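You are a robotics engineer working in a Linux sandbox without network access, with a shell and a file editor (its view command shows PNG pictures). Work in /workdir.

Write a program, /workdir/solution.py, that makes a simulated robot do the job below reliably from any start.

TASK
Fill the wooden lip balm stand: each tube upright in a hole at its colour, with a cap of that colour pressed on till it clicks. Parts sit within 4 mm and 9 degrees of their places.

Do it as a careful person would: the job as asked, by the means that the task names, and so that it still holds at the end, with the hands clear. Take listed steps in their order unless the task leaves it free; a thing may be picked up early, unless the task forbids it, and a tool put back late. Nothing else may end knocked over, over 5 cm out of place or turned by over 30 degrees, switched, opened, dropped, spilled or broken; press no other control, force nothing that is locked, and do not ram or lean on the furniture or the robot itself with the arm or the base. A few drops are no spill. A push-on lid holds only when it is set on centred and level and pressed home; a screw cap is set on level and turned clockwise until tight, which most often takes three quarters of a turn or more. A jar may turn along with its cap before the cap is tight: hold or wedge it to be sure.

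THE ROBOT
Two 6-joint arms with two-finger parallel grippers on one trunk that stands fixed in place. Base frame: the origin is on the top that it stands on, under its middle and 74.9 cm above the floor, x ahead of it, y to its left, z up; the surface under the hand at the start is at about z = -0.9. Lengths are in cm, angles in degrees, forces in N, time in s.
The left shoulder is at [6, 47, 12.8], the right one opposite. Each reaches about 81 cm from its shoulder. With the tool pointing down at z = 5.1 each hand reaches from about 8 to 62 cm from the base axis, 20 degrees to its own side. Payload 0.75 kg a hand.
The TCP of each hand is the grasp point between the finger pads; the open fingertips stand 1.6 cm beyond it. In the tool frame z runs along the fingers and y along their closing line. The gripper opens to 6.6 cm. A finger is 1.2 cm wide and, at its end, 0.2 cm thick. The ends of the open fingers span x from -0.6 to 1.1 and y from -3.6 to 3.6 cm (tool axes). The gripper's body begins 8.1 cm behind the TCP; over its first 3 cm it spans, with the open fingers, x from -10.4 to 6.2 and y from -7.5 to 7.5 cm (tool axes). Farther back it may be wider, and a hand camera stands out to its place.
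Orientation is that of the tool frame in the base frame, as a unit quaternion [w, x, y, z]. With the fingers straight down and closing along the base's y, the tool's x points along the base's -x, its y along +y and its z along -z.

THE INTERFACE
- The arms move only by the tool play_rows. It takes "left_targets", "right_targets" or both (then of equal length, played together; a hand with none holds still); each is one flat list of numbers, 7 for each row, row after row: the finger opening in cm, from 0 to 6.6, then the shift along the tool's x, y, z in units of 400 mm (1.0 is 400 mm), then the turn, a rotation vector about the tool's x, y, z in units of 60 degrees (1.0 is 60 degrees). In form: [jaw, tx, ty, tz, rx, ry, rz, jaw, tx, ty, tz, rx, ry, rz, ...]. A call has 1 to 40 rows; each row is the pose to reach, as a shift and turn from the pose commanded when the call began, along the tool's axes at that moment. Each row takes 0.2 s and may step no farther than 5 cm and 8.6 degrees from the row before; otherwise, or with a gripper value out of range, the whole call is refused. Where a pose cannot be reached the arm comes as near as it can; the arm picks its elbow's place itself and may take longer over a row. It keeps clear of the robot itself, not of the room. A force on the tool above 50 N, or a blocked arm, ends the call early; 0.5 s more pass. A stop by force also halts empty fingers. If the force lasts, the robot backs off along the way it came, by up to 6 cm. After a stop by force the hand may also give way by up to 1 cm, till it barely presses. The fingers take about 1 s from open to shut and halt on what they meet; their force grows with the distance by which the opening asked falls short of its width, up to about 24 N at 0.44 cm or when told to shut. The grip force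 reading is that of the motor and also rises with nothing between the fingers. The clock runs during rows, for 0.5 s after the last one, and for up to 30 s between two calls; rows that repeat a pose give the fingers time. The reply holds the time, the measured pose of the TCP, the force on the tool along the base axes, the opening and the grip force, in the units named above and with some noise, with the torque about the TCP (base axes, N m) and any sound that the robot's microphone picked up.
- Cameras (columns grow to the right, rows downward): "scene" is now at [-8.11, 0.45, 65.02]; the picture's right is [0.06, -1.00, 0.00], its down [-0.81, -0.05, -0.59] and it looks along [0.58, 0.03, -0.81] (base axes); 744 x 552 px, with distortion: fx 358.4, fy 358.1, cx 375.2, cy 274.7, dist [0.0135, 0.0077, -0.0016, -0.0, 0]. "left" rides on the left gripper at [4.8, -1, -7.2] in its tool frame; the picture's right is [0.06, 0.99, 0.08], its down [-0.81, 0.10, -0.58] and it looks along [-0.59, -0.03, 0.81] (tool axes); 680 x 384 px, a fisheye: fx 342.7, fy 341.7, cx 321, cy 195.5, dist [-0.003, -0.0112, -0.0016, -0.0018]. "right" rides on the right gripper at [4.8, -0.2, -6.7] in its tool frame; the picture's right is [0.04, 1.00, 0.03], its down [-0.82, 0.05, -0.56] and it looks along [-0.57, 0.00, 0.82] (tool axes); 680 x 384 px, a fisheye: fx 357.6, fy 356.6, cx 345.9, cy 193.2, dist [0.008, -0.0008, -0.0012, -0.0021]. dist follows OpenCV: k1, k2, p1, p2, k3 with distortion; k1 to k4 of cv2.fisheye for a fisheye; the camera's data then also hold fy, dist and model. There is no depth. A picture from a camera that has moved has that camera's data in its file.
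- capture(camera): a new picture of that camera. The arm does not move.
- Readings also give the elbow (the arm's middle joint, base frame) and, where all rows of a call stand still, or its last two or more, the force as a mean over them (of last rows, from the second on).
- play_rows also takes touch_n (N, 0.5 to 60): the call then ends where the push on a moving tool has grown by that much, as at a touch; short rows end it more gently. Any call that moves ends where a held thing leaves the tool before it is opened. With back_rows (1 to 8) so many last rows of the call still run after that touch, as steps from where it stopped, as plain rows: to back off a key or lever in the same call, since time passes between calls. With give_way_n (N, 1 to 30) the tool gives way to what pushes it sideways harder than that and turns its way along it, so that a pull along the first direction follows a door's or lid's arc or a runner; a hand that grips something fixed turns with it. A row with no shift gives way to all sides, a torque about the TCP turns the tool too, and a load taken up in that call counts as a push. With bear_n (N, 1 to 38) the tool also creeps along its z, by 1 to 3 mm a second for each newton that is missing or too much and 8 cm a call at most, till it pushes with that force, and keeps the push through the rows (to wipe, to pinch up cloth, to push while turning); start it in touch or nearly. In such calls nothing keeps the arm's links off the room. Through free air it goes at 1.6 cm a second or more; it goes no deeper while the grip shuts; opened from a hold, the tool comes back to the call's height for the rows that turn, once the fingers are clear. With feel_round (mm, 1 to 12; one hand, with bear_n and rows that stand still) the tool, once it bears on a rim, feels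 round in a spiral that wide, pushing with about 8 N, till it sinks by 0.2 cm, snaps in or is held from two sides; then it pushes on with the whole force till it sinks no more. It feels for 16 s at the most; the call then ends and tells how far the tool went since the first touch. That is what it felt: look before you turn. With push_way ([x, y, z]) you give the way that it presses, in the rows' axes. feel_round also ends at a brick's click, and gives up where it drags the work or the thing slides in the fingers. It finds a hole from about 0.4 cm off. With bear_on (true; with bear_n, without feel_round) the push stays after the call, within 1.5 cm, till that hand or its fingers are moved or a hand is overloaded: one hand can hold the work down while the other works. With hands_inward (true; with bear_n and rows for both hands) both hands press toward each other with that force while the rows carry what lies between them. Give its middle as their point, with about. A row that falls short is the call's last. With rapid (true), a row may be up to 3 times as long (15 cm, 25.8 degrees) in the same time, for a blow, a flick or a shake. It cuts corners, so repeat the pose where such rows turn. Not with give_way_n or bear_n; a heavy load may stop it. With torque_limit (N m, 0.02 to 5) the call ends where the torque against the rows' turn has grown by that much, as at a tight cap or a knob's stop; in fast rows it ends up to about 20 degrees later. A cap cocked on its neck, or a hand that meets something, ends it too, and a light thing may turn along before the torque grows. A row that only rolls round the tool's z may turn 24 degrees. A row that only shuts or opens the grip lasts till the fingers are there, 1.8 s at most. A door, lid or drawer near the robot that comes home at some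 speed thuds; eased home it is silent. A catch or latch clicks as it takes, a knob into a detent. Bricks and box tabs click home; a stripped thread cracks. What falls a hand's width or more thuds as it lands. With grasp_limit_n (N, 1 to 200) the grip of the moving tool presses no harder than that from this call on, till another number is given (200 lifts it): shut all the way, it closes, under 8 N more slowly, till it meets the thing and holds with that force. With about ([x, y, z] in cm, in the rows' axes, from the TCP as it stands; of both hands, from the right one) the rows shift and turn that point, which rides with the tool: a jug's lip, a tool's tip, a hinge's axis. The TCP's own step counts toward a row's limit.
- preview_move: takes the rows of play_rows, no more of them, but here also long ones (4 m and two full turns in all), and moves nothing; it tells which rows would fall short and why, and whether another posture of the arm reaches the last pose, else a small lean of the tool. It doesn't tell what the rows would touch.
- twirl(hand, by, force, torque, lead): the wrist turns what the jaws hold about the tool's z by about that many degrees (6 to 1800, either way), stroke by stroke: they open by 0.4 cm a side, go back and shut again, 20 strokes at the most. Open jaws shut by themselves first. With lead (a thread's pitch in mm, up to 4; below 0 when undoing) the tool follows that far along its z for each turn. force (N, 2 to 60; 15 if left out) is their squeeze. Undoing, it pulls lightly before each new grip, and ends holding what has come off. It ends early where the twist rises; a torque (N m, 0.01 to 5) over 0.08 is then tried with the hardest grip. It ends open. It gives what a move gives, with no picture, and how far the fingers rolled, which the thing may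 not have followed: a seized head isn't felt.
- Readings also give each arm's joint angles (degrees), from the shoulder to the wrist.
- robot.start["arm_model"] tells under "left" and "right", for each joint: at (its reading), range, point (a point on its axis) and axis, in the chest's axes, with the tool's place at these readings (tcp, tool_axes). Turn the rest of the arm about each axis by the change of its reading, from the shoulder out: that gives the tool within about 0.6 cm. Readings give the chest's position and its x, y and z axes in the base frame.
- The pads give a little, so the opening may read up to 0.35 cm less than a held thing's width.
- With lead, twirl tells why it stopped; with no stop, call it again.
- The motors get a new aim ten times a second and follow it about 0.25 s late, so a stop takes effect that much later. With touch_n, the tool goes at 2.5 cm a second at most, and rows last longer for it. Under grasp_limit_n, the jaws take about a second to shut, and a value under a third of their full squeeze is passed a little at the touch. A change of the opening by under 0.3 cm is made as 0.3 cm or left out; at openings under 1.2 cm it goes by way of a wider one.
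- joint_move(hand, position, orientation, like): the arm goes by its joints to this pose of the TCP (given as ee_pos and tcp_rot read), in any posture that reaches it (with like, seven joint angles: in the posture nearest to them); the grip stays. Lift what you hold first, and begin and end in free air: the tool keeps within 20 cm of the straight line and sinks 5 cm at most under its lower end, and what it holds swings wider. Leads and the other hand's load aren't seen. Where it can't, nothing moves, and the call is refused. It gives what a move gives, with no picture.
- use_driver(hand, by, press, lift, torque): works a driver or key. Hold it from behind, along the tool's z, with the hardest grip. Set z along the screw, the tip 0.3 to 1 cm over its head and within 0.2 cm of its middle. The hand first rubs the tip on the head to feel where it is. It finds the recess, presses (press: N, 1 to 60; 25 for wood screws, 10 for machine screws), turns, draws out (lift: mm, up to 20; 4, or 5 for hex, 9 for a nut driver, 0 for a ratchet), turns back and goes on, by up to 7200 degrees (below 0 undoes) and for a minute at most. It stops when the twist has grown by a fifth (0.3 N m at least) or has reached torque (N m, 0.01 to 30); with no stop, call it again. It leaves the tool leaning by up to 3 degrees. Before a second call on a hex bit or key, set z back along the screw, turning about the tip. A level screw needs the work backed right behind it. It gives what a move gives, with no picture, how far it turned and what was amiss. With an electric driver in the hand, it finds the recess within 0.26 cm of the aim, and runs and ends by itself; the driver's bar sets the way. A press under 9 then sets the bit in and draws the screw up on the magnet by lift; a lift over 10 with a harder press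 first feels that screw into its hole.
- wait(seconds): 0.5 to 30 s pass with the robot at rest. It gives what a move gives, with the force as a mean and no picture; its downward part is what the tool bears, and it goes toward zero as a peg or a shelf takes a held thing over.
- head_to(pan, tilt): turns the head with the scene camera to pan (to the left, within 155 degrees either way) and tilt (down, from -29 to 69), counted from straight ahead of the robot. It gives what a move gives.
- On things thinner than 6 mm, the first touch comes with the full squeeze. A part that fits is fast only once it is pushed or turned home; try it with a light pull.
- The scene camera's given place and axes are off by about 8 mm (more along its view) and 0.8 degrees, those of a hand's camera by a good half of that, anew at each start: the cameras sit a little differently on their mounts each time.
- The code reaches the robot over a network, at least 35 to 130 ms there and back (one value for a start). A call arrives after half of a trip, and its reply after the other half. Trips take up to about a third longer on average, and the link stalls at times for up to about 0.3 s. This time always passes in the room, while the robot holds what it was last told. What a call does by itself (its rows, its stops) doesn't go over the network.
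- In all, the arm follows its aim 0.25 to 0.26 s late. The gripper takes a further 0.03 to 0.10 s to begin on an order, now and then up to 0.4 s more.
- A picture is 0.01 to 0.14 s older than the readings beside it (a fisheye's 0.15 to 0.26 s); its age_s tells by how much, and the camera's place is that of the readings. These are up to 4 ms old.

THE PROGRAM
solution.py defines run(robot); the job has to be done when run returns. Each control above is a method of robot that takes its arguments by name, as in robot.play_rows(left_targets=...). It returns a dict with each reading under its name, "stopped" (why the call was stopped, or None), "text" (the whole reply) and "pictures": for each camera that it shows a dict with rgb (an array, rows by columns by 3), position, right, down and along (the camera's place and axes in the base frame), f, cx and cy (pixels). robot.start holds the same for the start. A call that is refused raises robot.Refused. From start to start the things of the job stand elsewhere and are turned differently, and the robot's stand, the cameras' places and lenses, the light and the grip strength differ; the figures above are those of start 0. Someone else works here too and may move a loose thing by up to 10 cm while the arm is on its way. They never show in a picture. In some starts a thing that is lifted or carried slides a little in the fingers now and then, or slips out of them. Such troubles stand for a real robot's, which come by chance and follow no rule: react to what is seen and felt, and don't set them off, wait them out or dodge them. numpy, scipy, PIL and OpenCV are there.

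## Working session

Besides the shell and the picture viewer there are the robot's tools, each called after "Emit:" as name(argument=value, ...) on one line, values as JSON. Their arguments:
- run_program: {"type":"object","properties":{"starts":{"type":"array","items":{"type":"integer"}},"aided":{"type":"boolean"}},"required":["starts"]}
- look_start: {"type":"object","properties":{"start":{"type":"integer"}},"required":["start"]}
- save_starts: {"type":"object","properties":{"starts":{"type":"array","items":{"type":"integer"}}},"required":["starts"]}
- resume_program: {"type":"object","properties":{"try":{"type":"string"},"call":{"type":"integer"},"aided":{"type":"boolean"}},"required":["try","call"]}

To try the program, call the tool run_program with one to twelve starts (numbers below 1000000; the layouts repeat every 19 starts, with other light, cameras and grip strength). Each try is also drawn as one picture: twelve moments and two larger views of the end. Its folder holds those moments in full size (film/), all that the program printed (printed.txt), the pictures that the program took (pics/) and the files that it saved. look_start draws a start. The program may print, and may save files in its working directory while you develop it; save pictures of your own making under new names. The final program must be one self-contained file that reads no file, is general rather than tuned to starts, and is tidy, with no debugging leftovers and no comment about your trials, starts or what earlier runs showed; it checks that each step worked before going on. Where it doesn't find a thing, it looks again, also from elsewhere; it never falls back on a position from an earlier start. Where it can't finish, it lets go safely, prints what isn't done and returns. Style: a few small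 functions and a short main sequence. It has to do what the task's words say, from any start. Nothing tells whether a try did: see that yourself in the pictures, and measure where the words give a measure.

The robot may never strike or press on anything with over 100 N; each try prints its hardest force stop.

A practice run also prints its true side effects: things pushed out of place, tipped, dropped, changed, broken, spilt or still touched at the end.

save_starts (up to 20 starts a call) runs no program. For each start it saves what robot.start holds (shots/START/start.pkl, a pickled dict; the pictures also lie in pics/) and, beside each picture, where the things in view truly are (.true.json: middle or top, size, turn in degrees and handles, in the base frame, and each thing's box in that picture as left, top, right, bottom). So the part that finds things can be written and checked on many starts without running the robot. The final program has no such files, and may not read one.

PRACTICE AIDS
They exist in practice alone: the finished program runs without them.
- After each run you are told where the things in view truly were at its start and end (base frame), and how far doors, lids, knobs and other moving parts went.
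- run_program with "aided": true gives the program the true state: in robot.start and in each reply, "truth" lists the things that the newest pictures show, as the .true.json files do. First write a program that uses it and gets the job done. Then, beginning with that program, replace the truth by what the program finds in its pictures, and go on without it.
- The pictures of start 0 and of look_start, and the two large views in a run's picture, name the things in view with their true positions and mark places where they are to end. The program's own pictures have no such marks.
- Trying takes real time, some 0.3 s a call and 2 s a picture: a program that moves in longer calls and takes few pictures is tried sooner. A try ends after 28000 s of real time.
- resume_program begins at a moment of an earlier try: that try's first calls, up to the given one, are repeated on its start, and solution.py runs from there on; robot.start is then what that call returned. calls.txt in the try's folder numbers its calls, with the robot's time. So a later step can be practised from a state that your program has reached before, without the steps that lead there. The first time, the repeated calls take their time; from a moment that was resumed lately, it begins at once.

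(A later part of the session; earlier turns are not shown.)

```bash
cd /workdir && cat src/c_stand.py src/d_hand.py
```

```text
# ---------------------------------------------------------------- the stand

ENOUGH_EDGES = 40


def stand_pose(place):
    """The pose, with its scale, of a stand at place = (x, y, height of its top, turn, size)."""
    return frame(turn(place[3] * UP) * place[4], place[:3])


def label_corners(hole):
    (near, far), middle = LABEL_SPANS[hole % 2], HOLES[hole, 1]
    return np.array([[x, middle + side * LABEL_HALF_WIDTH, 0] for x, side in ((near, -1), (far, -1), (far, 1), (near, 1))])


def stand_outline(colours):
    edges = []
    for hole, colour in enumerate(colours):
        corners = label_corners(hole)
        edges += [line(corners[k - 1], corners[k], 5 if k % 2 else 9, colour, "wood") for k in range(4)]
        edges.append(arc(HOLES[hole], UP, [1, 0, 0], HOLE_RADIUS, np.arange(0, 360, 20), "hole", "wood"))
    return join(edges)


def search_stand(view, height):
    """The rough place of the stand in a picture, by its pattern of wood, labels and holes."""
    area, patch = grid(np.arange(8, 56, 0.25), np.arange(-32, 32, 0.25), 0), grid(*[np.arange(-12, 12.1, 0.25)] * 2, 0)
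    labels = view.masks["rose"] + view.masks["violet"] + view.masks["lime"]
    plan = view.sample(np.dstack([view.masks["wood"], labels]), view.project(area + height * UP))
    trials = []
    for heading in range(-45, 46, 3):
        x, y = np.moveaxis(patch @ turn(heading * UP), 2, 0)[:2]
        body = (abs(x + 0.2) < 5) & (abs(y) < 10.2)
        label = (abs(y) < 2 * PITCH) & (abs(y % PITCH - PITCH / 2) < LABEL_HALF_WIDTH)
        label &= np.any([(near < x) & (x < far) for near, far in LABEL_SPANS], axis=0)
        rim = (abs(x + 0.2) < 6.5) & (abs(y) < 13) & (x > -5) & ~body
        pattern = np.dstack([(body & ~label) * 1.0 - rim, 3.0 * label - body - rim]).astype(np.float32)
        score = cv2.matchTemplate(plan, pattern, cv2.TM_CCORR)
        corner = area[np.unravel_index(score.argmax(), score.shape)]
        trials.append((score.max(), corner[0] + 12, corner[1] + 12, height, heading, 1))
    return np.array(max(trials)[1:])


def read_labels(view, place):
    """The colour of each hole."""
    inner = np.array([0.5 * label_corners(hole) + 0.5 * label_corners(hole).mean(0) for hole in range(8)])
    pixels = view.project(apply(stand_pose(place), inner))
    votes = [view.sample(view.masks[name] * view.strengths[name], pixels).mean(1) for name in HUES]
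    return [list(HUES)[best] for best in np.argmax(votes, axis=0)]


class Stand:
    """The stand's place, the colours of its holes, and the parts that have been set into it."""

    def __init__(self, view):
        self.place, self.parts = search_stand(view, STAND_HEIGHT + 0.3), {}
        self.colours = read_labels(view, self.place)
        self.outline = stand_outline(self.colours)

    def locate(self, view, size_doubt=1e-4):
        """Find the stand anew, for its board lies loose on the table. Gives the number of edge points seen."""
        view.hide(hull(part, 0.15) for part in self.parts.values())
        fits = [fit_edges([view], lambda _, place: (placed(stand_pose(place), self.outline), view.pose),
                          rough, spread(1, 1, 1e-3, 3, size_doubt), (5, 3, 2))
                for rough in (self.place, np.r_[search_stand(view, self.place[2])[:4], self.size])]
        fit = max(fits, key=lambda fit: fit.matched.sum())
        if fit.matched.sum() >= ENOUGH_EDGES:
            motion, self.place = stand_pose(fit.values) @ np.linalg.inv(stand_pose(self.place)), fit.values
            self.parts = {key: part._replace(pose=motion @ part.pose) for key, part in self.parts.items()}
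        return fit.matched.sum()

    @property
    def size(self):
        return self.place[4]

    def point(self, points):
        return apply(stand_pose(self.place), points)

    def within(self, points):
        return apply(np.linalg.inv(stand_pose(self.place)), points)

    def tiles(self, block):
        """The corners of a block's pieces, which are so small that a fisheye hardly bends their edges."""
        corners = cloud(range(5), range(10), 0)[:, None] + cloud((0, 1), (0, 1), (0, 1))
        return self.point(block[0] + corners * np.ptp(block, axis=0) / [5, 10, 1])

    def holds(self, point):
        """Whether a point lies in one of the parts that have been set."""
        return any(norm(spine(part, np.linspace(0.1, 0.9, 8)) - point).min() < 0.8 for part in self.parts.values())

    def ground(self, points):
        """The height of the surface under each point."""
        points = self.within(points)[..., None, :2]
        inside = ((BLOCKS[:, 0, :2] < points) & (points < BLOCKS[:, 1, :2])).all(-1)
        return self.place[2] + self.size * np.where(inside, BLOCKS[:, 1, 2], -9).max(-1)

    def distances(self, points):
        """How far each point is from each block."""
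        beyond = abs(self.within(points)[..., None, :] - BLOCKS.mean(1)) - np.ptp(BLOCKS, axis=1) / 2
        return norm(beyond.clip(0)) + beyond.max(-1).clip(None, 0)


# ---------------------------------------------------------------- the hands

# How far each joint trails its command (degrees), and how stiffly it is held (N m / rad).
PLAY = np.array([0.25, 0.55, 0.45, 0.08, 0.1, 0])
STIFFNESS = np.array([120, 255, 220, 150, 150, 100])
WIDE, AJAR, NARROW = 6.6, 3.2, 2.3


def finger_outline(opening):
    """The edges of the wide open fingers' ends in the tool frame."""
    edges = []
    for side in (-1, 1):
        corners = np.array([[1.25, 1.07, -3], [0.5, 0.16, 0], [0.5, 0, 0], [-0.5, 0, 0], [-1.5, 0.185, -4]])
        corners = (corners + [0, opening / 2, 0]) * [1, side, 1] + TIP
        for first, count in ((0, 14), (2, 8), (3, 20)):
            edges.append(line(*corners[first:first + 2][::side], count, "finger", "lit"))
    return join(edges)


def finger_corners(opening, side):
    """The corners of a finger in the tool frame: four at its tip and four near its root."""
    return TIP + np.array([[x * half, side * (opening / 2 + y), -back] for back, half, ys in
                           ((0, 0.5, (0, 0.16)), (6, 2.0, (0.28, 2.2))) for x in (-1, 1) for y in ys])


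class Arm:
    """An arm's geometry. Its angles are those of waist, shoulder, elbow and the wrist's roll, bend and spin."""

    def __init__(self, start, side):
        model, chest = start["arm_model"][side], frame(np.transpose(start["chest axes"]), start["chest position"])
        joints = apply(chest, [model["point"][1], model["point"][3], model["point"][5], model["tcp"]])
        self.shoulder, (self.upper, self.fore, self.tool) = joints[0], norm(np.diff(joints, axis=0))

    @staticmethod
    def axes(waist, shoulder=0, elbow=0, roll=0, bend=0, spin=0):
        arm, wrist = Rotation.from_euler("ZYZ", [[waist, shoulder + elbow, 0], [roll, bend, spin]], degrees=True).as_matrix()
        return arm @ wrist

    def span(self, pose):
        """The way from the shoulder to the wrist."""
        return apply(pose, -self.tool * UP) - self.shoulder

    def angles(self, pose):
        span = self.span(pose)
        links, reach = np.array([self.upper, self.fore]), norm(span)
        corners = np.degrees(np.arccos(np.clip((links ** 2 + reach ** 2 - links[::-1] ** 2) / (2 * links * reach), -1, 0.999)))
        arm = [heading_of(span), np.degrees(np.arccos(span[2] / reach)) - corners[0], corners.sum()]
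        return np.r_[arm, Rotation.from_matrix(self.axes(*arm).T @ pose[:3, :3]).as_euler("ZYZ", degrees=True)]

    def slopes(self, pose):
        """The tool's step for a degree of each joint."""
        angles = self.angles(pose)
        upper, fore = self.axes(*angles[:2]), self.axes(*angles[:4])
        elbow, wrist = self.shoulder + self.upper * upper[:, 2], apply(pose, -self.tool * UP)
        hinges = np.array([UP, upper[:, 1], upper[:, 1], fore[:, 2], fore[:, 1], pose[:3, 2]])
        levers = pose[:3, 3] - [self.shoulder, self.shoulder, elbow, wrist, wrist, wrist]
        return np.hstack([np.radians(np.cross(hinges, levers)), hinges]).T

    def strain(self, pose):
        """How awkward a pose is: 0 at ease, over 1 out of reach."""
        low, high = np.array([[-150, -45, 34, -135, 15, -165], [150, 75, 148, 135, 120, 165]])
        shares = (2 * self.angles(pose) - low - high) / (high - low)
        return (0.9 * shares ** 8 + 0.1 * shares ** 2).max()

    def path(self, start, goal, pace):
        """Poses along a straight line, turning the way that the joints can follow."""
        first, last, step = self.angles(start), self.angles(goal), gap(start, goal)
        count = int(max(norm(step[:3]) / pace, norm(step[3:]) / 6)) + 1
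        while True:
            poses = [frame(self.axes(*first + share * (last - first)), start[:3, 3] + share * step[:3])
                     for share in np.linspace(0, 1, count + 1)]
            if max(norm(gap(a, b)[3:]) for a, b in zip(poses, poses[1:])) < 6.2:
                return poses[1:]
            count += 1 + count // 8


class Mishap(Exception):
    """A step did not work."""


class Hand:
    """A gripper whose pose errors are learnt, in a Kalman filter, from its pictures of the stand."""

    def __init__(self, robot, side, stand):
        self.robot, self.side, self.stand, self.state = robot, side, stand, robot.start
        self.arm, self.sign = Arm(robot.start, side), 1 if side == "left" else -1
        self.aim, self.slack, self.jaw, self.clicked = self.read(), np.zeros(6), WIDE, False
        self.white = white_of(robot.start["pictures"][side]["rgb"])
        self.mount = self.told_mount = np.linalg.inv(self.read()) @ View(robot.start["pictures"][side], self.white).pose
        # Errors of the base pose, the joint zeros and the camera's turn, and the size of the kit.
        self.errors = np.r_[np.zeros(15), stand.size]
        self.doubt = spread(1.5, 1.5, 1.5, 0.4, 0.4, 1, 1.5, 1, 1, 4, 3, 3, 0.4, 0.4, 0.4, 0.03)
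        self.unexplained = np.zeros(6)

    def reading(self, name):
        return np.array(self.state[f"{self.side}_{name}"])

    def read(self):
        return frame(Rotation.from_quat(np.roll(self.reading("tcp_rot"), -1)).as_matrix(), self.reading("ee_pos"))

    def effects(self, pose):
        """How each error moves the tool at this pose."""
        return np.hstack([np.eye(6), self.arm.slopes(pose), np.vstack([np.zeros((3, 3)), pose[:3, :3]]), np.zeros((6, 1))])

    def error(self, pose):
        return self.effects(pose) @ self.errors + self.unexplained

    def pose(self):
        return nudge(self.read(), self.error(self.read()))

    def as_read(self, pose):
        return nudge(pose, -self.error(nudge(pose, -self.error(pose))))

    def fingers(self):
        return [apply(self.pose(), finger_corners(self.reading("opening"), side)) for side in (-1, 1)]

    def capture(self):
        """A picture of the arm at rest; pictures lag behind the readings."""
        time.sleep(0.3)
        return View(self.robot.capture(camera=self.side)["pictures"][self.side], self.white)

    def find_mount(self):
        """Find where the camera sits on the gripper, by its picture of the open fingers."""
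        outline = finger_outline(WIDE)
        fit = fit_edges([self.capture()], lambda _, step: (outline, nudge(self.told_mount, step)),
                        np.zeros(6), spread(0.4, 0.3, 0.5, 0.35, 0.35, 0.35), (40, 25, 12, 6, 3, 3))
        self.mount = nudge(self.told_mount, fit.values)
        return fit.matched.mean() > 0.6

    def look(self, search=False):
        """A picture with the camera's true pose; what it shows of the stand refines the errors."""
        view, stand = self.capture(), self.stand
        read = view.pose @ np.linalg.inv(self.told_mount)
        effects = np.vstack([self.effects(read), np.eye(16)[15]])
        start = expected = effects @ self.errors
        doubt = effects @ self.doubt @ effects.T + spread(0.08, 0.08, 0.08, 0.2, 0.2, 0.2, 1e-4)
        if search:
            view.pose = nudge(read, expected[:6]) @ self.mount
            seen = np.r_[search_stand(view, stand.place[2])[:4], stand.size]
            tool = stand_pose(stand.place) @ np.linalg.inv(stand_pose(seen)) @ nudge(read, expected[:6])
            start = np.r_[gap(read, tool), expected[6]]

        def model(_, values):
            return placed(stand_pose(np.r_[stand.place[:4], values[6]]), stand.outline), nudge(read, values[:6]) @ self.mount

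        fit = fit_edges([view], model, expected, doubt, (20, 12, 7, 4, 3) if search else (10, 6, 3, 2), start)
        view.stand_edges, self.unexplained = fit.matched.sum(), np.zeros(6)
        if view.stand_edges >= ENOUGH_EDGES:
            gain = self.doubt @ effects.T @ np.linalg.inv(doubt)
            self.errors = self.errors + gain @ (fit.values - expected)
            self.doubt = self.doubt - gain @ (doubt - fit.covariance) @ gain.T
            self.doubt[:6, :6] += spread(0.03, 0.03, 0.03, 0.04, 0.04, 0.04)
            stand.place[4], self.unexplained = self.errors[15], (fit.values - effects @ self.errors)[:6]
        view.pose = nudge(read, self.error(read)) @ self.mount
        return view.hide(self.fingers())

    def play(self, aims):
        """Run the readings through these aims, one a row, leading each moving joint by its play."""
        origin, rows = nudge(self.aim, self.arm.slopes(self.aim) @ self.slack), []
        angles = [self.arm.angles(aim) for aim in [self.aim] * 3 + aims]
        for self.aim, earlier, now in zip(aims, angles, angles[3:]):
            self.slack = np.clip(6 * (now - earlier), -PLAY, PLAY)
            shift, spin = gap(origin, nudge(self.aim, self.arm.slopes(self.aim) @ self.slack)).reshape(2, 3) @ origin[:3, :3]
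            rows += [self.jaw, *(shift / 40).tolist(), *(spin / 60).tolist()]
        try:
            self.state = self.robot.play_rows(**{f"{self.side}_targets": rows})
        except self.robot.Refused as refusal:
            self.aim, self.slack = origin, np.zeros(6)
            raise Mishap(refusal) from None
        self.clicked |= bool(re.search("heard:.*(snap|click)", self.state["text"]))
        if self.state["stopped"]:
            self.aim = self.read()
            raise Mishap(self.state["stopped"])

    def move(self, *poses, pace=3.0):
        """Go through free air along straight lines, and come to rest gently."""
        aims = [self.aim]
        for pose in poses:
            aims += self.arm.path(aims[-1], self.as_read(pose), pace)
        aims[-1:] = [nudge(aims[-1], share * gap(aims[-1], aims[-2])) for share in (0.3, 0, 0, 0, 0)]
        for first in range(1, len(aims), 40):
            self.play(aims[first:first + 40])
        self.aim = self.read()
        if norm(gap(self.aim, aims[-1])[:3]) > 2:
            raise Mishap("the arm falls short")

    def aloft(self, pose):
        """The pose raised clear of everything, and drawn in as far as the arm's reach requires."""
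        pose = shifted(pose, max(self.stand.place[2] + 12 - pose[2, 3], 0) * UP)
        span = self.arm.span(pose)
        return shifted(pose, -max(norm(span) - 0.94 * (self.arm.upper + self.arm.fore), 0) * unit(span * [1, 1, 0]))

    def travel(self, pose, opening=None):
        """Rise clear of everything, only then set the fingers, cross over and come down to a pose."""
        if opening not in (None, self.jaw):
            self.move(self.aloft(self.pose()))
            self.grip(opening)
        self.move(self.aloft(self.pose()), self.aloft(pose), pose)

    def steering(self, pose, point):
        """The steps of the tool, and the moves of a point of it, for a degree of shoulder, roll and bend."""
        slopes = self.arm.slopes(self.as_read(pose))[:, [1, 3, 4]]
        return slopes, slopes[:3].T + np.cross(np.radians(slopes[3:].T), pose[:3, :3] @ point)

    def above(self, pose, height, point=TIP):
        """The pose from which lowering a point of the tool by this height ends in the given pose."""
        slopes, moves = self.steering(pose, point)
        axes = turn(slopes[3:] @ np.linalg.solve(moves.T, height * UP)) @ pose[:3, :3]
        return frame(axes, apply(pose, point) + height * UP - axes @ point)

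    def steer(self, point, goal, within):
        """Turn those of shoulder, roll and bend that are farther off than within, to take a point of the tool to a goal.

        Joints stick and then jump, so the fewer of them move, the straighter the tool goes.
        """
        slopes, moves = self.steering(self.pose(), point)
        turns = np.linalg.solve(moves.T, goal - apply(self.pose(), point))
        turns *= abs(turns) * norm(moves) > within
        if turns.any():
            self.play([nudge(self.aim, slopes @ np.clip(0.85 * turns, -2, 2))])
        return turns.any()

    def line_up(self, point, goal):
        """Trim the wrist until the shoulder alone can lower a point of the tool onto a goal."""
        for within in np.linspace(0.03, 0.07, 20):
            if not self.steer(point, goal, [np.inf, within, within]):
                break

    def lower(self, point, goal, step):
        """Ease a point of the tool down to a goal, or until it touches something. Gives the height that is left."""
        free = self.reading("contact_force")[2]
        for _ in range(40):
            height, lag = apply(self.pose(), point)[2] - goal[2], self.read()[2, 3] - self.aim[2, 3]
            if height < 0.1 or lag > 1.4 or (lag > 0.1 and self.reading("contact_force")[2] - free > 4):
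                break
            self.steer(point, goal + max(height - step, 0) * UP, [0, 0.12, 0.12])
        return height

    def push(self, start, force):
        """Lead the aim beyond a pose in touch so that the soft joints press straight down with this force."""
        slopes = self.arm.slopes(start)
        torques = -force * np.degrees(slopes[2]) / 100
        aims = self.arm.path(self.aim, nudge(start, slopes @ np.degrees(torques / STIFFNESS)), 0.5)
        self.play(aims + aims[-1:])

    def relax(self):
        self.push(self.read(), 0)

    def holds(self):
        return self.jaw == 0 and self.reading("opening") > 0.8

    def grip(self, opening):
        self.jaw = opening
        self.play([self.aim] * 3)
        return self.reading("opening")
```

```bash
cd /workdir && cat src/e_parts.py src/f_find.py src/g_plan.py
```

```text
# ---------------------------------------------------------------- tubes and caps

# A part's pose has its origin in the middle of its top and its z up its axis.
# Its kind is "tube", "cap" or "hole"; a sunk tube has its foot hidden in a hole.
Part = namedtuple("Part", "kind colour pose size sunk", defaults=[True])


def spine(part, shares):
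    """Points on a part's axis, from its top (0) to its foot (1)."""
    return apply(part.pose, np.multiply.outer(shares, -LENGTH[part.kind] * part.size * UP))


def middle(part):
    return spine(part, 0.5)


def centred(part, axes, point):
    return part._replace(pose=frame(axes, point + axes[:, 2] * LENGTH[part.kind] * part.size / 2))


def ring(part, share, radius):
    return arc(spine(part, share), part.pose[:3, 2], part.pose[:3, 0], radius * part.size, np.arange(0, 360, 20), "", "").points


def hull(part, margin):
    spare = margin / LENGTH[part.kind]
    return np.vstack([ring(part, share, RADIUS[part.kind] + margin) for share in (-spare, 1 + spare)])


def flanks(eye, radius, top, bottom, count, inside):
    """The two sides of an upright cylinder between two depths."""
    half_angle, edges = np.degrees(np.arccos(radius / max(norm(eye[:2]), 1.5 * radius))), []
    for side in (-1, 1):
        rib = turn((heading_of(eye) + side * half_angle) * UP)[:, 0] * radius
        edges.append(line(*[rib - bottom * UP, rib - top * UP][::side], count, inside, "beside " + inside))
    return join(edges)


def rim(eye, radius, depth, inside, upper, near=True, count=13):
    """The near or far half of an upright cylinder's upper or lower rim."""
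    facing = unit(eye * [1, 1, 0]) * (1 if near else -1)
    return arc(-depth * UP, -UP if upper == near else UP, facing, radius, np.linspace(-70, 70, count), inside, "beside " + inside)


def part_outline(part, eye):
    pose = frame(part.pose[:3, :3] * part.size, part.pose[:3, 3])
    eye, colour, length = local(part.pose, eye) / part.size, part.colour + " part", LENGTH[part.kind]
    if part.kind == "hole":
        return placed(pose, arc(0, UP, [1, 0, 0], HOLE_RADIUS, np.arange(0, 360, 12), "hole", "wood"))
    if part.kind == "cap":
        radius = RADIUS["cap"]
        return placed(pose, join([rim(eye, radius - CAP_BEVEL, 0, colour, upper=True, near=eye[2] < 0),
                                  flanks(eye, radius, CAP_BEVEL, length, 12, colour),
                                  rim(eye, radius, length, colour, upper=False, near=eye[2] > -length)]))
    radius, (top, bottom) = RADIUS["tube"], WRAP_SPAN
    edges = [arc(0, UP, [1, 0, 0], BALM_RADIUS, np.arange(0, 360, 18), colour, "grey") if unit(eye)[2] > 0.2 else
             rim(eye, NECK_RADIUS, 0, "white", upper=True, near=eye[2] < 0, count=20),
             flanks(eye, NECK_RADIUS, 0.15, NECK_LENGTH - 0.2, 9, "white"),
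             rim(eye, radius, top, colour, upper=True), flanks(eye, radius, top, 4, 10, colour)]
    if not part.sunk:
        edges += [flanks(eye, radius, 4, bottom, 6, colour), rim(eye, radius, bottom, colour, upper=False),
                  flanks(eye, radius, bottom, length, 4, "white"), rim(eye, radius, length, "white", upper=False, near=eye[2] > -length)]
    return placed(pose, join(edges))


# A part as found, and for each view the share of its outline that is confirmed; the evidence sums this up over the views.
Match = namedtuple("Match", "part shown share evidence")


def judge(part, views, matched):
    """White edges may have white behind them, so only the coloured ones count against a part where they are missing."""
    outlines = [part_outline(part, view.eye) for view in views]
    due = matched | [(outline.inside != "white") & (view.sample(view.hidden == 0, view.project(outline.points)) == 1)
                     for view, outline in zip(views, outlines)]
    return Match(part, matched.mean(1), matched.sum() / (due.sum() + 5), 2 * matched.sum() - due.sum())


def fit_parts(views, parts, doubts, reaches, drift=0.05):
    """Match parts to the views. The doubts are those of each one's place and tilt; all cameras but the first may drift."""
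    count = len(parts)

    def moved(values):
        return [centred(part, turn(step[3:]) @ part.pose[:3, :3], middle(part) + step[:3])
                for part, step in zip(parts, values[:6 * count].reshape(-1, 6))]

    def model(view, values):
        camera = shifted(view.pose, np.r_[0, 0, 0, values[6 * count:]].reshape(-1, 3)[views.index(view)])
        return join([part_outline(part, camera[:3, 3]) for part in moved(values)]), camera

    covariance = spread(*[np.repeat(doubt, 3) for doubt in doubts], np.full(3 * len(views) - 3, drift))
    fit = fit_edges(views, model, np.zeros(len(covariance)), covariance, reaches)
    ends = np.cumsum([len(part_outline(part, views[0].eye).points) for part in parts])
    return [judge(part, views, matched) for part, matched in zip(moved(fit.values), np.split(fit.matched, ends[:-1], axis=1))]


# ---------------------------------------------------------------- finding loose parts

def loose_colour(view, stand, colour):
    """The pixels of a colour that belong neither to the stand nor to what is set in it."""
    tiles, strength = stand.tiles(BLOCKS[0]), view.strengths[colour]
    top = view.cover(tiles[:, 1::2])
    labels = view.cover(stand.point(label_corners(hole)) for hole in range(8) if stand.colours[hole] == colour)
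    known = view.cover(tiles) - top + view.cover(hull(part, 0.15) for part in stand.parts.values())
    known = cv2.dilate(known, None) + view.hidden

    def usual(values, area):
        values = values[(area > 0) & (known == 0)]
        return np.median(values) if values.size else 0

    # A part's flanks are darker than its label, and mango is stronger than wood.
    known += cv2.dilate(labels, None, iterations=2) * (view.light > usual(view.light, labels) - 0.3)
    if colour == "mango":
        known += top * (strength < usual(strength, top) + 0.25) + view.cover(stand.point(HOLES[:, None] + LEVEL_WAYS))
    mask = np.float32(view.masks[colour + " part"] & (known == 0))
    return np.where(top > 0, cv2.morphologyEx(mask, cv2.MORPH_OPEN, None), mask)


def spot_parts(views, stand):
    """The loose parts in some pictures, roughly: standing tubes as such, and every other patch of colour as a cap."""
    tops = stand.point(grid(np.arange(-21, 20.5, 0.25), np.arange(-50, 50, 0.25), 3.45))
    middles = {"tube": tops - LENGTH["tube"] / 2 * UP, "cap": np.dstack([tops[..., :2], stand.ground(tops) + 0.85])}
    first, lows = views[0], [view.project(middles["cap"]) for view in views]
    facing = unit((first.eye - tops) * [1, 1, 0]) * RADIUS["tube"]
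    balm, (neck, *wraps) = first.project(tops), [first.project(tops + facing - depth * UP) for depth in (0.7, 2.2, 3.3, 4.4)]
    necks = View.sample(first.masks["white"], neck) * (View.sample(first.light, neck) > View.sample(first.light, wraps[0]))

    def smooth(plan, width):
        return cv2.GaussianBlur(plan, (0, 0), width)

    def tube_score(masks):
        mask = cv2.dilate(masks[0], None)
        wrap_share = np.mean([smooth(View.sample(mask, pixels), 1) for pixels in wraps], axis=0)
        return smooth(wrap_share ** 2 * View.sample(mask, balm) * necks, 1.3) - 0.15

    def cap_score(masks):
        plan = sum(map(View.sample, masks, lows))
        return smooth(plan, 2.6) - cv2.blur(plan, (33, 33)) - 0.22

    parts = []
    for colour in HUES:
        masks = [loose_colour(view, stand, colour) for view in views]
        for kind, rate in (("tube", tube_score), ("cap", cap_score)):
            for _ in range(5):
                score = rate(masks)
                if score.max() < 0.17:
                    break
                parts.append(centred(Part(kind, colour, None, stand.size), np.eye(3), middles[kind].reshape(-1, 3)[score.argmax()]))
                TRACE("spot", parts[-1], score.max())
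                masks = [mask * (1 - view.cover([hull(parts[-1], 0.5)])) for mask, view in zip(masks, views)]
    return parts


def search_part(views, part, shifts):
    """The evidence for a part at the best of these shifts, and the part shifted there."""
    evidence = 0
    for view in views:
        outline = part_outline(part, view.eye)
        pixels, normals = view.project(shifts[:, None] + outline.points), view.normals(outline, view.pose)
        for name in set(outline.inside):
            own = outline.inside == name
            inner, outer = pixels[:, own] - 3 * normals[own], pixels[:, own] + 3 * normals[own]
            contrast = norm(view.sample(view.tones, inner) - view.sample(view.tones, outer))
            votes = view.sample(view.masks[name], inner) * np.minimum(contrast / 0.3, 1) - 0.45
            evidence = evidence + (votes * (view.sample(view.hidden, inner) == 0)).sum(1)
    return evidence.max(), part._replace(pose=shifted(part.pose, shifts[evidence.argmax()]))


def likeliest(views, parts, shifts):
    return [part for _, part in sorted((search_part(views, part, shifts) for part in parts), key=lambda found: -found[0])]


def find_lump(views, rough, stand):
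    """The middle and the long axis of the lump of a colour that all views agree on near a rough part."""
    steps = np.arange(-4.5, 4.6, 0.25)
    points = grid(steps, steps, steps + 1) + middle(rough)
    solid = points[..., 2] > stand.ground(points)
    for view in views:
        sure, maybe = [cv2.morphologyEx(mask, cv2.MORPH_CLOSE, np.ones((7, 7))) for mask in
                       (loose_colour(view, stand, rough.colour), view.masks[rough.colour + " part"] + view.hidden)]
        pixels = view.project(points).reshape(len(steps), -1, 2)
        solid = solid * view.sample(np.maximum(sure, 0.55 * (maybe > 0)), pixels).reshape(solid.shape)
    density = ndimage.gaussian_filter(solid, 1.6)
    peak = (density * np.exp(-(norm(points - middle(rough)) / 7) ** 2)).argmax()
    if density.flat[peak] < 0.2:
        raise Mishap("the part is gone")
    lumps = ndimage.label(density > 0.55 * density.flat[peak])[0]
    lump = points[lumps == lumps.flat[peak]]
    return points.reshape(-1, 3)[peak], lump.mean(0), np.linalg.eigh(np.cov(lump.T))[1][:, 2]


def mouth_evidence(cap, view):
    """How much a view speaks for a cap's being this way round: its open end is darker inside than at the lip."""
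    cap = fit_parts([view], [cap], [(0.15, 2)], (5, 3))[0].part
    eye, steps = unit(view.eye - middle(cap)) @ cap.pose[:3, :3], np.linspace(-0.75, 0.75, 21)
    disc = cloud(steps, steps, 0)
    pixels = view.project(disc @ cap.pose[:3, :3].T + spine(cap, float(eye[2] < 0)))
    light, own = view.sample(view.light, pixels), view.sample(view.masks[cap.colour + " part"], pixels) > 0.9
    lip, inside = light[own & (norm(disc) < 0.72) & (disc @ eye < 0)], light[own & (norm(disc) < 0.5)]
    if abs(eye[2]) < 0.3 or min(len(lip), len(inside)) < 10:
        return 0
    return (0.3 * np.sign(eye[2]) - eye[2]) * (np.percentile(lip, 92) - np.percentile(inside, 15) - 0.32)


def screened(view, stand, point):
    """The view without what the stand, its parts and the tray hide near a point."""
    bodies = [*stand.tiles(BLOCKS[0]), *stand.tiles(BLOCKS[1]), *[hull(part, 0.1) for part in stand.parts.values()]]
    nearer = [body for body in bodies if norm((body.mean(0) - view.eye)[:2]) < norm((point - view.eye)[:2]) - 1]
    return view.hide(body for body in nearer if body[:, 2].max() > point[2])


def recognise(views, rough, stand):
    """The part that close views from several sides show near a rough one, in whatever posture."""
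    peak, centre, axis = find_lump(views, rough, stand)
    tube, cap = rough._replace(kind="tube", sunk=False), rough._replace(kind="cap")
    guesses = [rough, centred(tube._replace(sunk=True), np.eye(3), centre)]
    guesses += [centred(tube, axes_along(way), centre + slide * way) for way in (axis, -axis) for slide in (-0.4, 0.35, 1.1)]
    guesses += [centred(cap, axes_along(way), peak) for way in [UP] + [turn(h * UP)[:, 0] for h in range(0, 180, 30)]]
    matches = [fit_parts(views, [guess], [(0.5, 15)], (14, 9, 6, 4, 3), drift=0.12)[0] for guess in guesses]
    part, _, share, _ = max(matches, key=lambda match: -np.inf if stand.holds(middle(match.part)) else match.evidence)
    TRACE("recognise", part.kind, part.colour, stand.within(middle(part)), round(tilt_of(part.pose[:3, 2])), round(share, 2))
    if share < 0.55 or stand.holds(middle(part)):
        raise Mishap("the part cannot be made out")
    way = -1 if part.kind == "cap" and sum(mouth_evidence(part, view) for view in views) < 0 else 1
    return centred(part, axes_along(way * part.pose[:3, 2]), middle(part))


# ---------------------------------------------------------------- choosing a grip

# A hold is the fingers' lean against a part's axis, and their distance from its top.
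HOLDS = {"tube": np.array([[lean, depth] for lean in range(-175, 180, 10) for depth in (2.1, 3.1, 4.2, 5.2)]),
         "cap": np.array([[lean, 0.9 - 0.42 * np.cos(np.radians(lean))] for lean in range(-180, 180, 5)])}
# At these leans the hand's camera sees the seat, and the fingers can press.
SEAT_LEANS = {"tube": (15, 45), "cap": (15, 40)}
BODY = np.vstack([cloud(np.linspace(-10.4, 6.2, 12), (-3, -1, 1, 3), (-8.1, -11)), cloud((3.6, 5, 6.2), (-2, 0, 2), -7),
                  cloud((-3, 0, 3), np.linspace(-7.5, 7.5, 11), (-8.1, -11)), cloud((-5, 0, 5), (-4, 0, 4), (-15, -19, -23))])
# The room that the gripper has to leave round the trunk's axis and round its own shoulder's.
TRUNK_ROOM, SHOULDER_ROOM = 5.5, 10.8

# The tool's pose in a part's frame for picking it up, its pose for putting it down, and where the part then is.
Plan = namedtuple("Plan", "pick put goal")


@cache
def gripper_points(opening):
    """Points on the gripper's body, and round the room that its fingers need to close on a part."""
    fingers = np.array([finger_corners(width, side) for width in (min(opening, 1.7), opening + 0.5) for side in (-1, 1)])
    ribs = np.linspace(fingers[:, :4], 1.25 * fingers[:, 4:] - 0.25 * fingers[:, :4], 16)
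    return np.vstack([np.linspace(ribs[:, :, :2], ribs[:, :, 2:], 4).reshape(-1, 3), BODY])


def grip_on(heading, lean, depth):
    axes = tool_axes(heading, lean)
    return frame(axes, -depth * UP - axes @ (TIP - (0.6 if 0 <= lean <= 35 else 0.3) * UP))


GRIPS = {kind: np.array([[grip_on(heading, *hold) for heading in HEADINGS] for hold in holds]) for kind, holds in HOLDS.items()}


def clearances(stand, points, others):
    """How near some points come to each block and to the other parts."""
    return np.r_[stand.distances(points + 0.3 * UP).min(0), cdist(points, others).min(initial=9) - RADIUS["cap"]]


def crowding(stand, points, others):
    room = clearances(stand, points, others)
    return np.exp(-room / 0.35).sum() if room.min() > 0.05 else np.inf


def trouble(hand, pose, opening, others):
    """How strained and how cramped the hand is in a pose; infinite if it cannot be there."""
    strain = max(hand.arm.strain(pose), hand.arm.strain(hand.aloft(pose)))
    points = apply(pose, gripper_points(opening))
    room = min(norm(points[:, :2]).min() - TRUNK_ROOM, norm((points - hand.arm.shoulder)[:, :2]).min() - SHOULDER_ROOM)
    return np.inf if strain > 1 or room < 0 else strain + np.exp(-room) + crowding(hand.stand, points, others)


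def blocking(stand, point, eye, others):
    """How much is in the way from a point to an eye, from 0 to 1."""
    return min(crowding(stand, point + np.outer(np.arange(1.5, 12, 0.5), unit(eye - point)), others), 1)


def view_poses(hand, point, others, failures):
    """Poses from which the hand's camera has a clear view of a point, each from another side."""
    options, poses = [], []
    for heading, lean, distance in cloud(range(-180, 180, 20), (-28, -15, 0, 15, 25), (16, 21)):
        axes = tool_axes(heading, lean)
        back = -axes @ hand.mount[:3, 2]
        pose = frame(axes, point + distance * back - axes @ hand.mount[:3, 3])
        cost = trouble(hand, shifted(pose, -2 * UP), WIDE, others) + 1.5 * blocking(hand.stand, point, point + back, others)
        options.append((cost + distance / 25 + abs(lean - 5) / 100 + 0.3 * min(failures, 2) * np.random.random(), back, pose))
    for _ in range(3):
        cost, taken, pose = min(options, key=lambda option: option[0])
        poses += [pose] * bool(cost < np.inf)
        options = [(cost + 3 * max(back @ taken - 0.5, 0), back, pose) for cost, back, pose in options]
    return sorted(poses, key=lambda pose: hand.arm.angles(pose)[5])


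def handling(hand, kind, pose, others, wanted=True, opening=NARROW):
    """The trouble of each wanted grip, by hold and heading, on a part in a pose."""
    tools = pose @ GRIPS[kind]
    steep = (tools[..., 2, 2] < -0.5) & (abs(tools[..., 2, 1]) < 0.55) & np.reshape(wanted, (-1, 1))
    costs = np.full(steep.shape, np.inf)
    costs[steep] = [trouble(hand, tool, opening, others) + 3 * tool[2, 1] ** 2 for tool in tools[steep]]
    return costs


def seating(hand, kind, goal, others):
    """The trouble of each grip for setting a part into the stand; the hand had best come from its own side and see the seat."""
    (leans, depths), (least, most) = HOLDS[kind].T, SEAT_LEANS[kind]
    others = others[norm(others[:, :2] - goal[:2, 3]) > 1]
    costs = handling(hand, kind, goal, others, (least <= leans) & (leans <= most) & (depths < 3.5))
    seat, usable = apply(goal, (OVERLAP[kind] - LENGTH[kind]) * UP), costs < np.inf
    costs[usable] += [2 * blocking(hand.stand, seat, eye[:3, 3] + 2.4 * UP, others) for eye in goal @ GRIPS[kind][usable] @ hand.mount]
    return costs + (((leans - 20) / 60) ** 2 + depths / 2)[:, None] + (wrap(np.add(HEADINGS, 60 * hand.sign)) / 120) ** 2


def rest_spots(hand, others, lanes=(20, 26, 32)):
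    """The two roomiest places on the board, in some lanes that lie so far to the hand's side."""
    spots = hand.stand.point(cloud((-2, 4, 11, 14), np.multiply(lanes, hand.sign), -STAND_HEIGHT))
    room = np.minimum(cdist(spots[:, :2], others[:, :2]).min(1, initial=6), hand.stand.distances(spots)[:, :2].min(1))
    return spots[np.argsort(-room, kind="stable")[:2]]


def resting(part, way, spot):
    """The part as it rests on a spot with its axis pointing this way."""
    half = LENGTH[part.kind] / 2 if way[2] else RADIUS[part.kind]
    return centred(part._replace(sunk=False), axes_along(way), spot + half * part.size * UP)


def choose_plan(hand, part, goal, others, failures):
    """The next move that brings a part toward its goal; None if it cannot be gripped.

    Where one grip won't do, the part rests on the board in between: upright, lying or on its head.
    After failures the grip is to have more room, and its choice is left more to chance.
    """
    picks = handling(hand, part.kind, part.pose, others, opening=NARROW + 0.4 * (failures % 3))
    picks += min(failures, 2) * np.random.random(picks.shape)
    goals, puts = [goal], [seating(hand, part.kind, goal, others)]
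    for ways in ([UP], LEVEL_WAYS[::2], [-UP], []):
        totals = np.min(puts, axis=2) + picks.min(1)
        if totals.min() < np.inf:
            best, hold = np.unravel_index(totals.argmin(), totals.shape)
            grips = GRIPS[part.kind][hold]
            return Plan(grips[picks[hold].argmin()], goals[best] @ grips[puts[best][hold].argmin()], goals[best])
        onward = np.min(puts, axis=(0, 2))
        for spot, way in product(rest_spots(hand, others), ways if picks.min() < np.inf else []):
            goals.append(resting(part, way, spot).pose)
            costs = handling(hand, part.kind, goals[-1], others)
            puts.append(costs + (costs.min(1) + onward).min())
    return None


def detours(stand, start, end):
    """Evenly spaced points along each of the ways between two places, straight or round the tray and the stand."""
    (_, first, _), (_, last, _) = stand.within([start, end])
    for out, back in product((-7.5, 6.5), repeat=2):
        corners = stand.point([[out, first, 0], [out, 12.3, 0], [back, 12.3, 0], [back, last, 0]])
        for used in product((False, True), repeat=4):
            way = np.vstack([start, corners[list(used)], end]) * [1, 1, 0]
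            run = np.r_[0, norm(np.diff(way, axis=0)).cumsum()]
            yield np.column_stack([np.interp(np.linspace(0, run[-1], int(run[-1] / 1.8) + 2), run, axis) for axis in way.T])


def carrying_poses(hand, held, goal, others):
    """A way for a held part that keeps it low and, as far as the arm's reach allows, away from the standing tubes."""
    stand, point = hand.stand, middle(held)
    start, end, angles = apply(hand.pose(), point), apply(goal, point), [hand.arm.angles(pose) for pose in (hand.pose(), goal)]
    tall = others[(others[:, 2] > stand.place[2] + 2) & (norm((others - end)[:, :2]) > 1.5)] * [1, 1, 0]
    body = np.vstack([gripper_points(NARROW), hull(held, 0)])
    for way in sorted(detours(stand, start, end), key=lambda way: len(way) + 10 * (cdist(way, tall) < 3.4).any(1).sum()):
        turns = [Arm.axes(*share) for share in np.linspace(*angles, len(way))]
        for height in np.arange(max(start[2], end[2]), stand.place[2] + 10, 0.5):
            poses = [frame(axes, place + height * UP - axes @ point) for axes, place in zip(turns, way)]
            if max(map(hand.arm.strain, poses)) > 2:
                break
            if all(clearances(stand, apply(pose, body), others).min() > 1.6 for pose in poses):
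                return poses + [goal]
    return [hand.aloft(hand.pose()), hand.aloft(goal), goal]


def watch_pose(watcher, work, point, others):
    """A pose from which a hand's camera sees the other hand work at a point, from the side and clear of it."""
    worker = np.vstack([apply(work, gripper_points(AJAR)) + rise * UP for rise in (0, 3, 6, 9)])
    options = []
    for distance, heading in product((12, 14, 16, 19, 23), range(35, 116, 10)):
        axes = tool_axes(-heading * watcher.sign, 45)
        pose = frame(axes, np.r_[point[:2] - distance * unit(axes[:2, 2]), watcher.stand.place[2] + 9.5])
        if watcher.arm.strain(pose) < 1 and cdist(apply(pose, gripper_points(WIDE)), worker).min() > 3.5:
            blocked = blocking(watcher.stand, point, apply(pose, watcher.mount[:3, 3]), others)
            options.append((blocked + distance / 12 + abs(heading - 45) / 200, pose))
    if not options:
        raise Mishap("there is no room to watch")
    return min(options, key=lambda option: option[0])[1]
```

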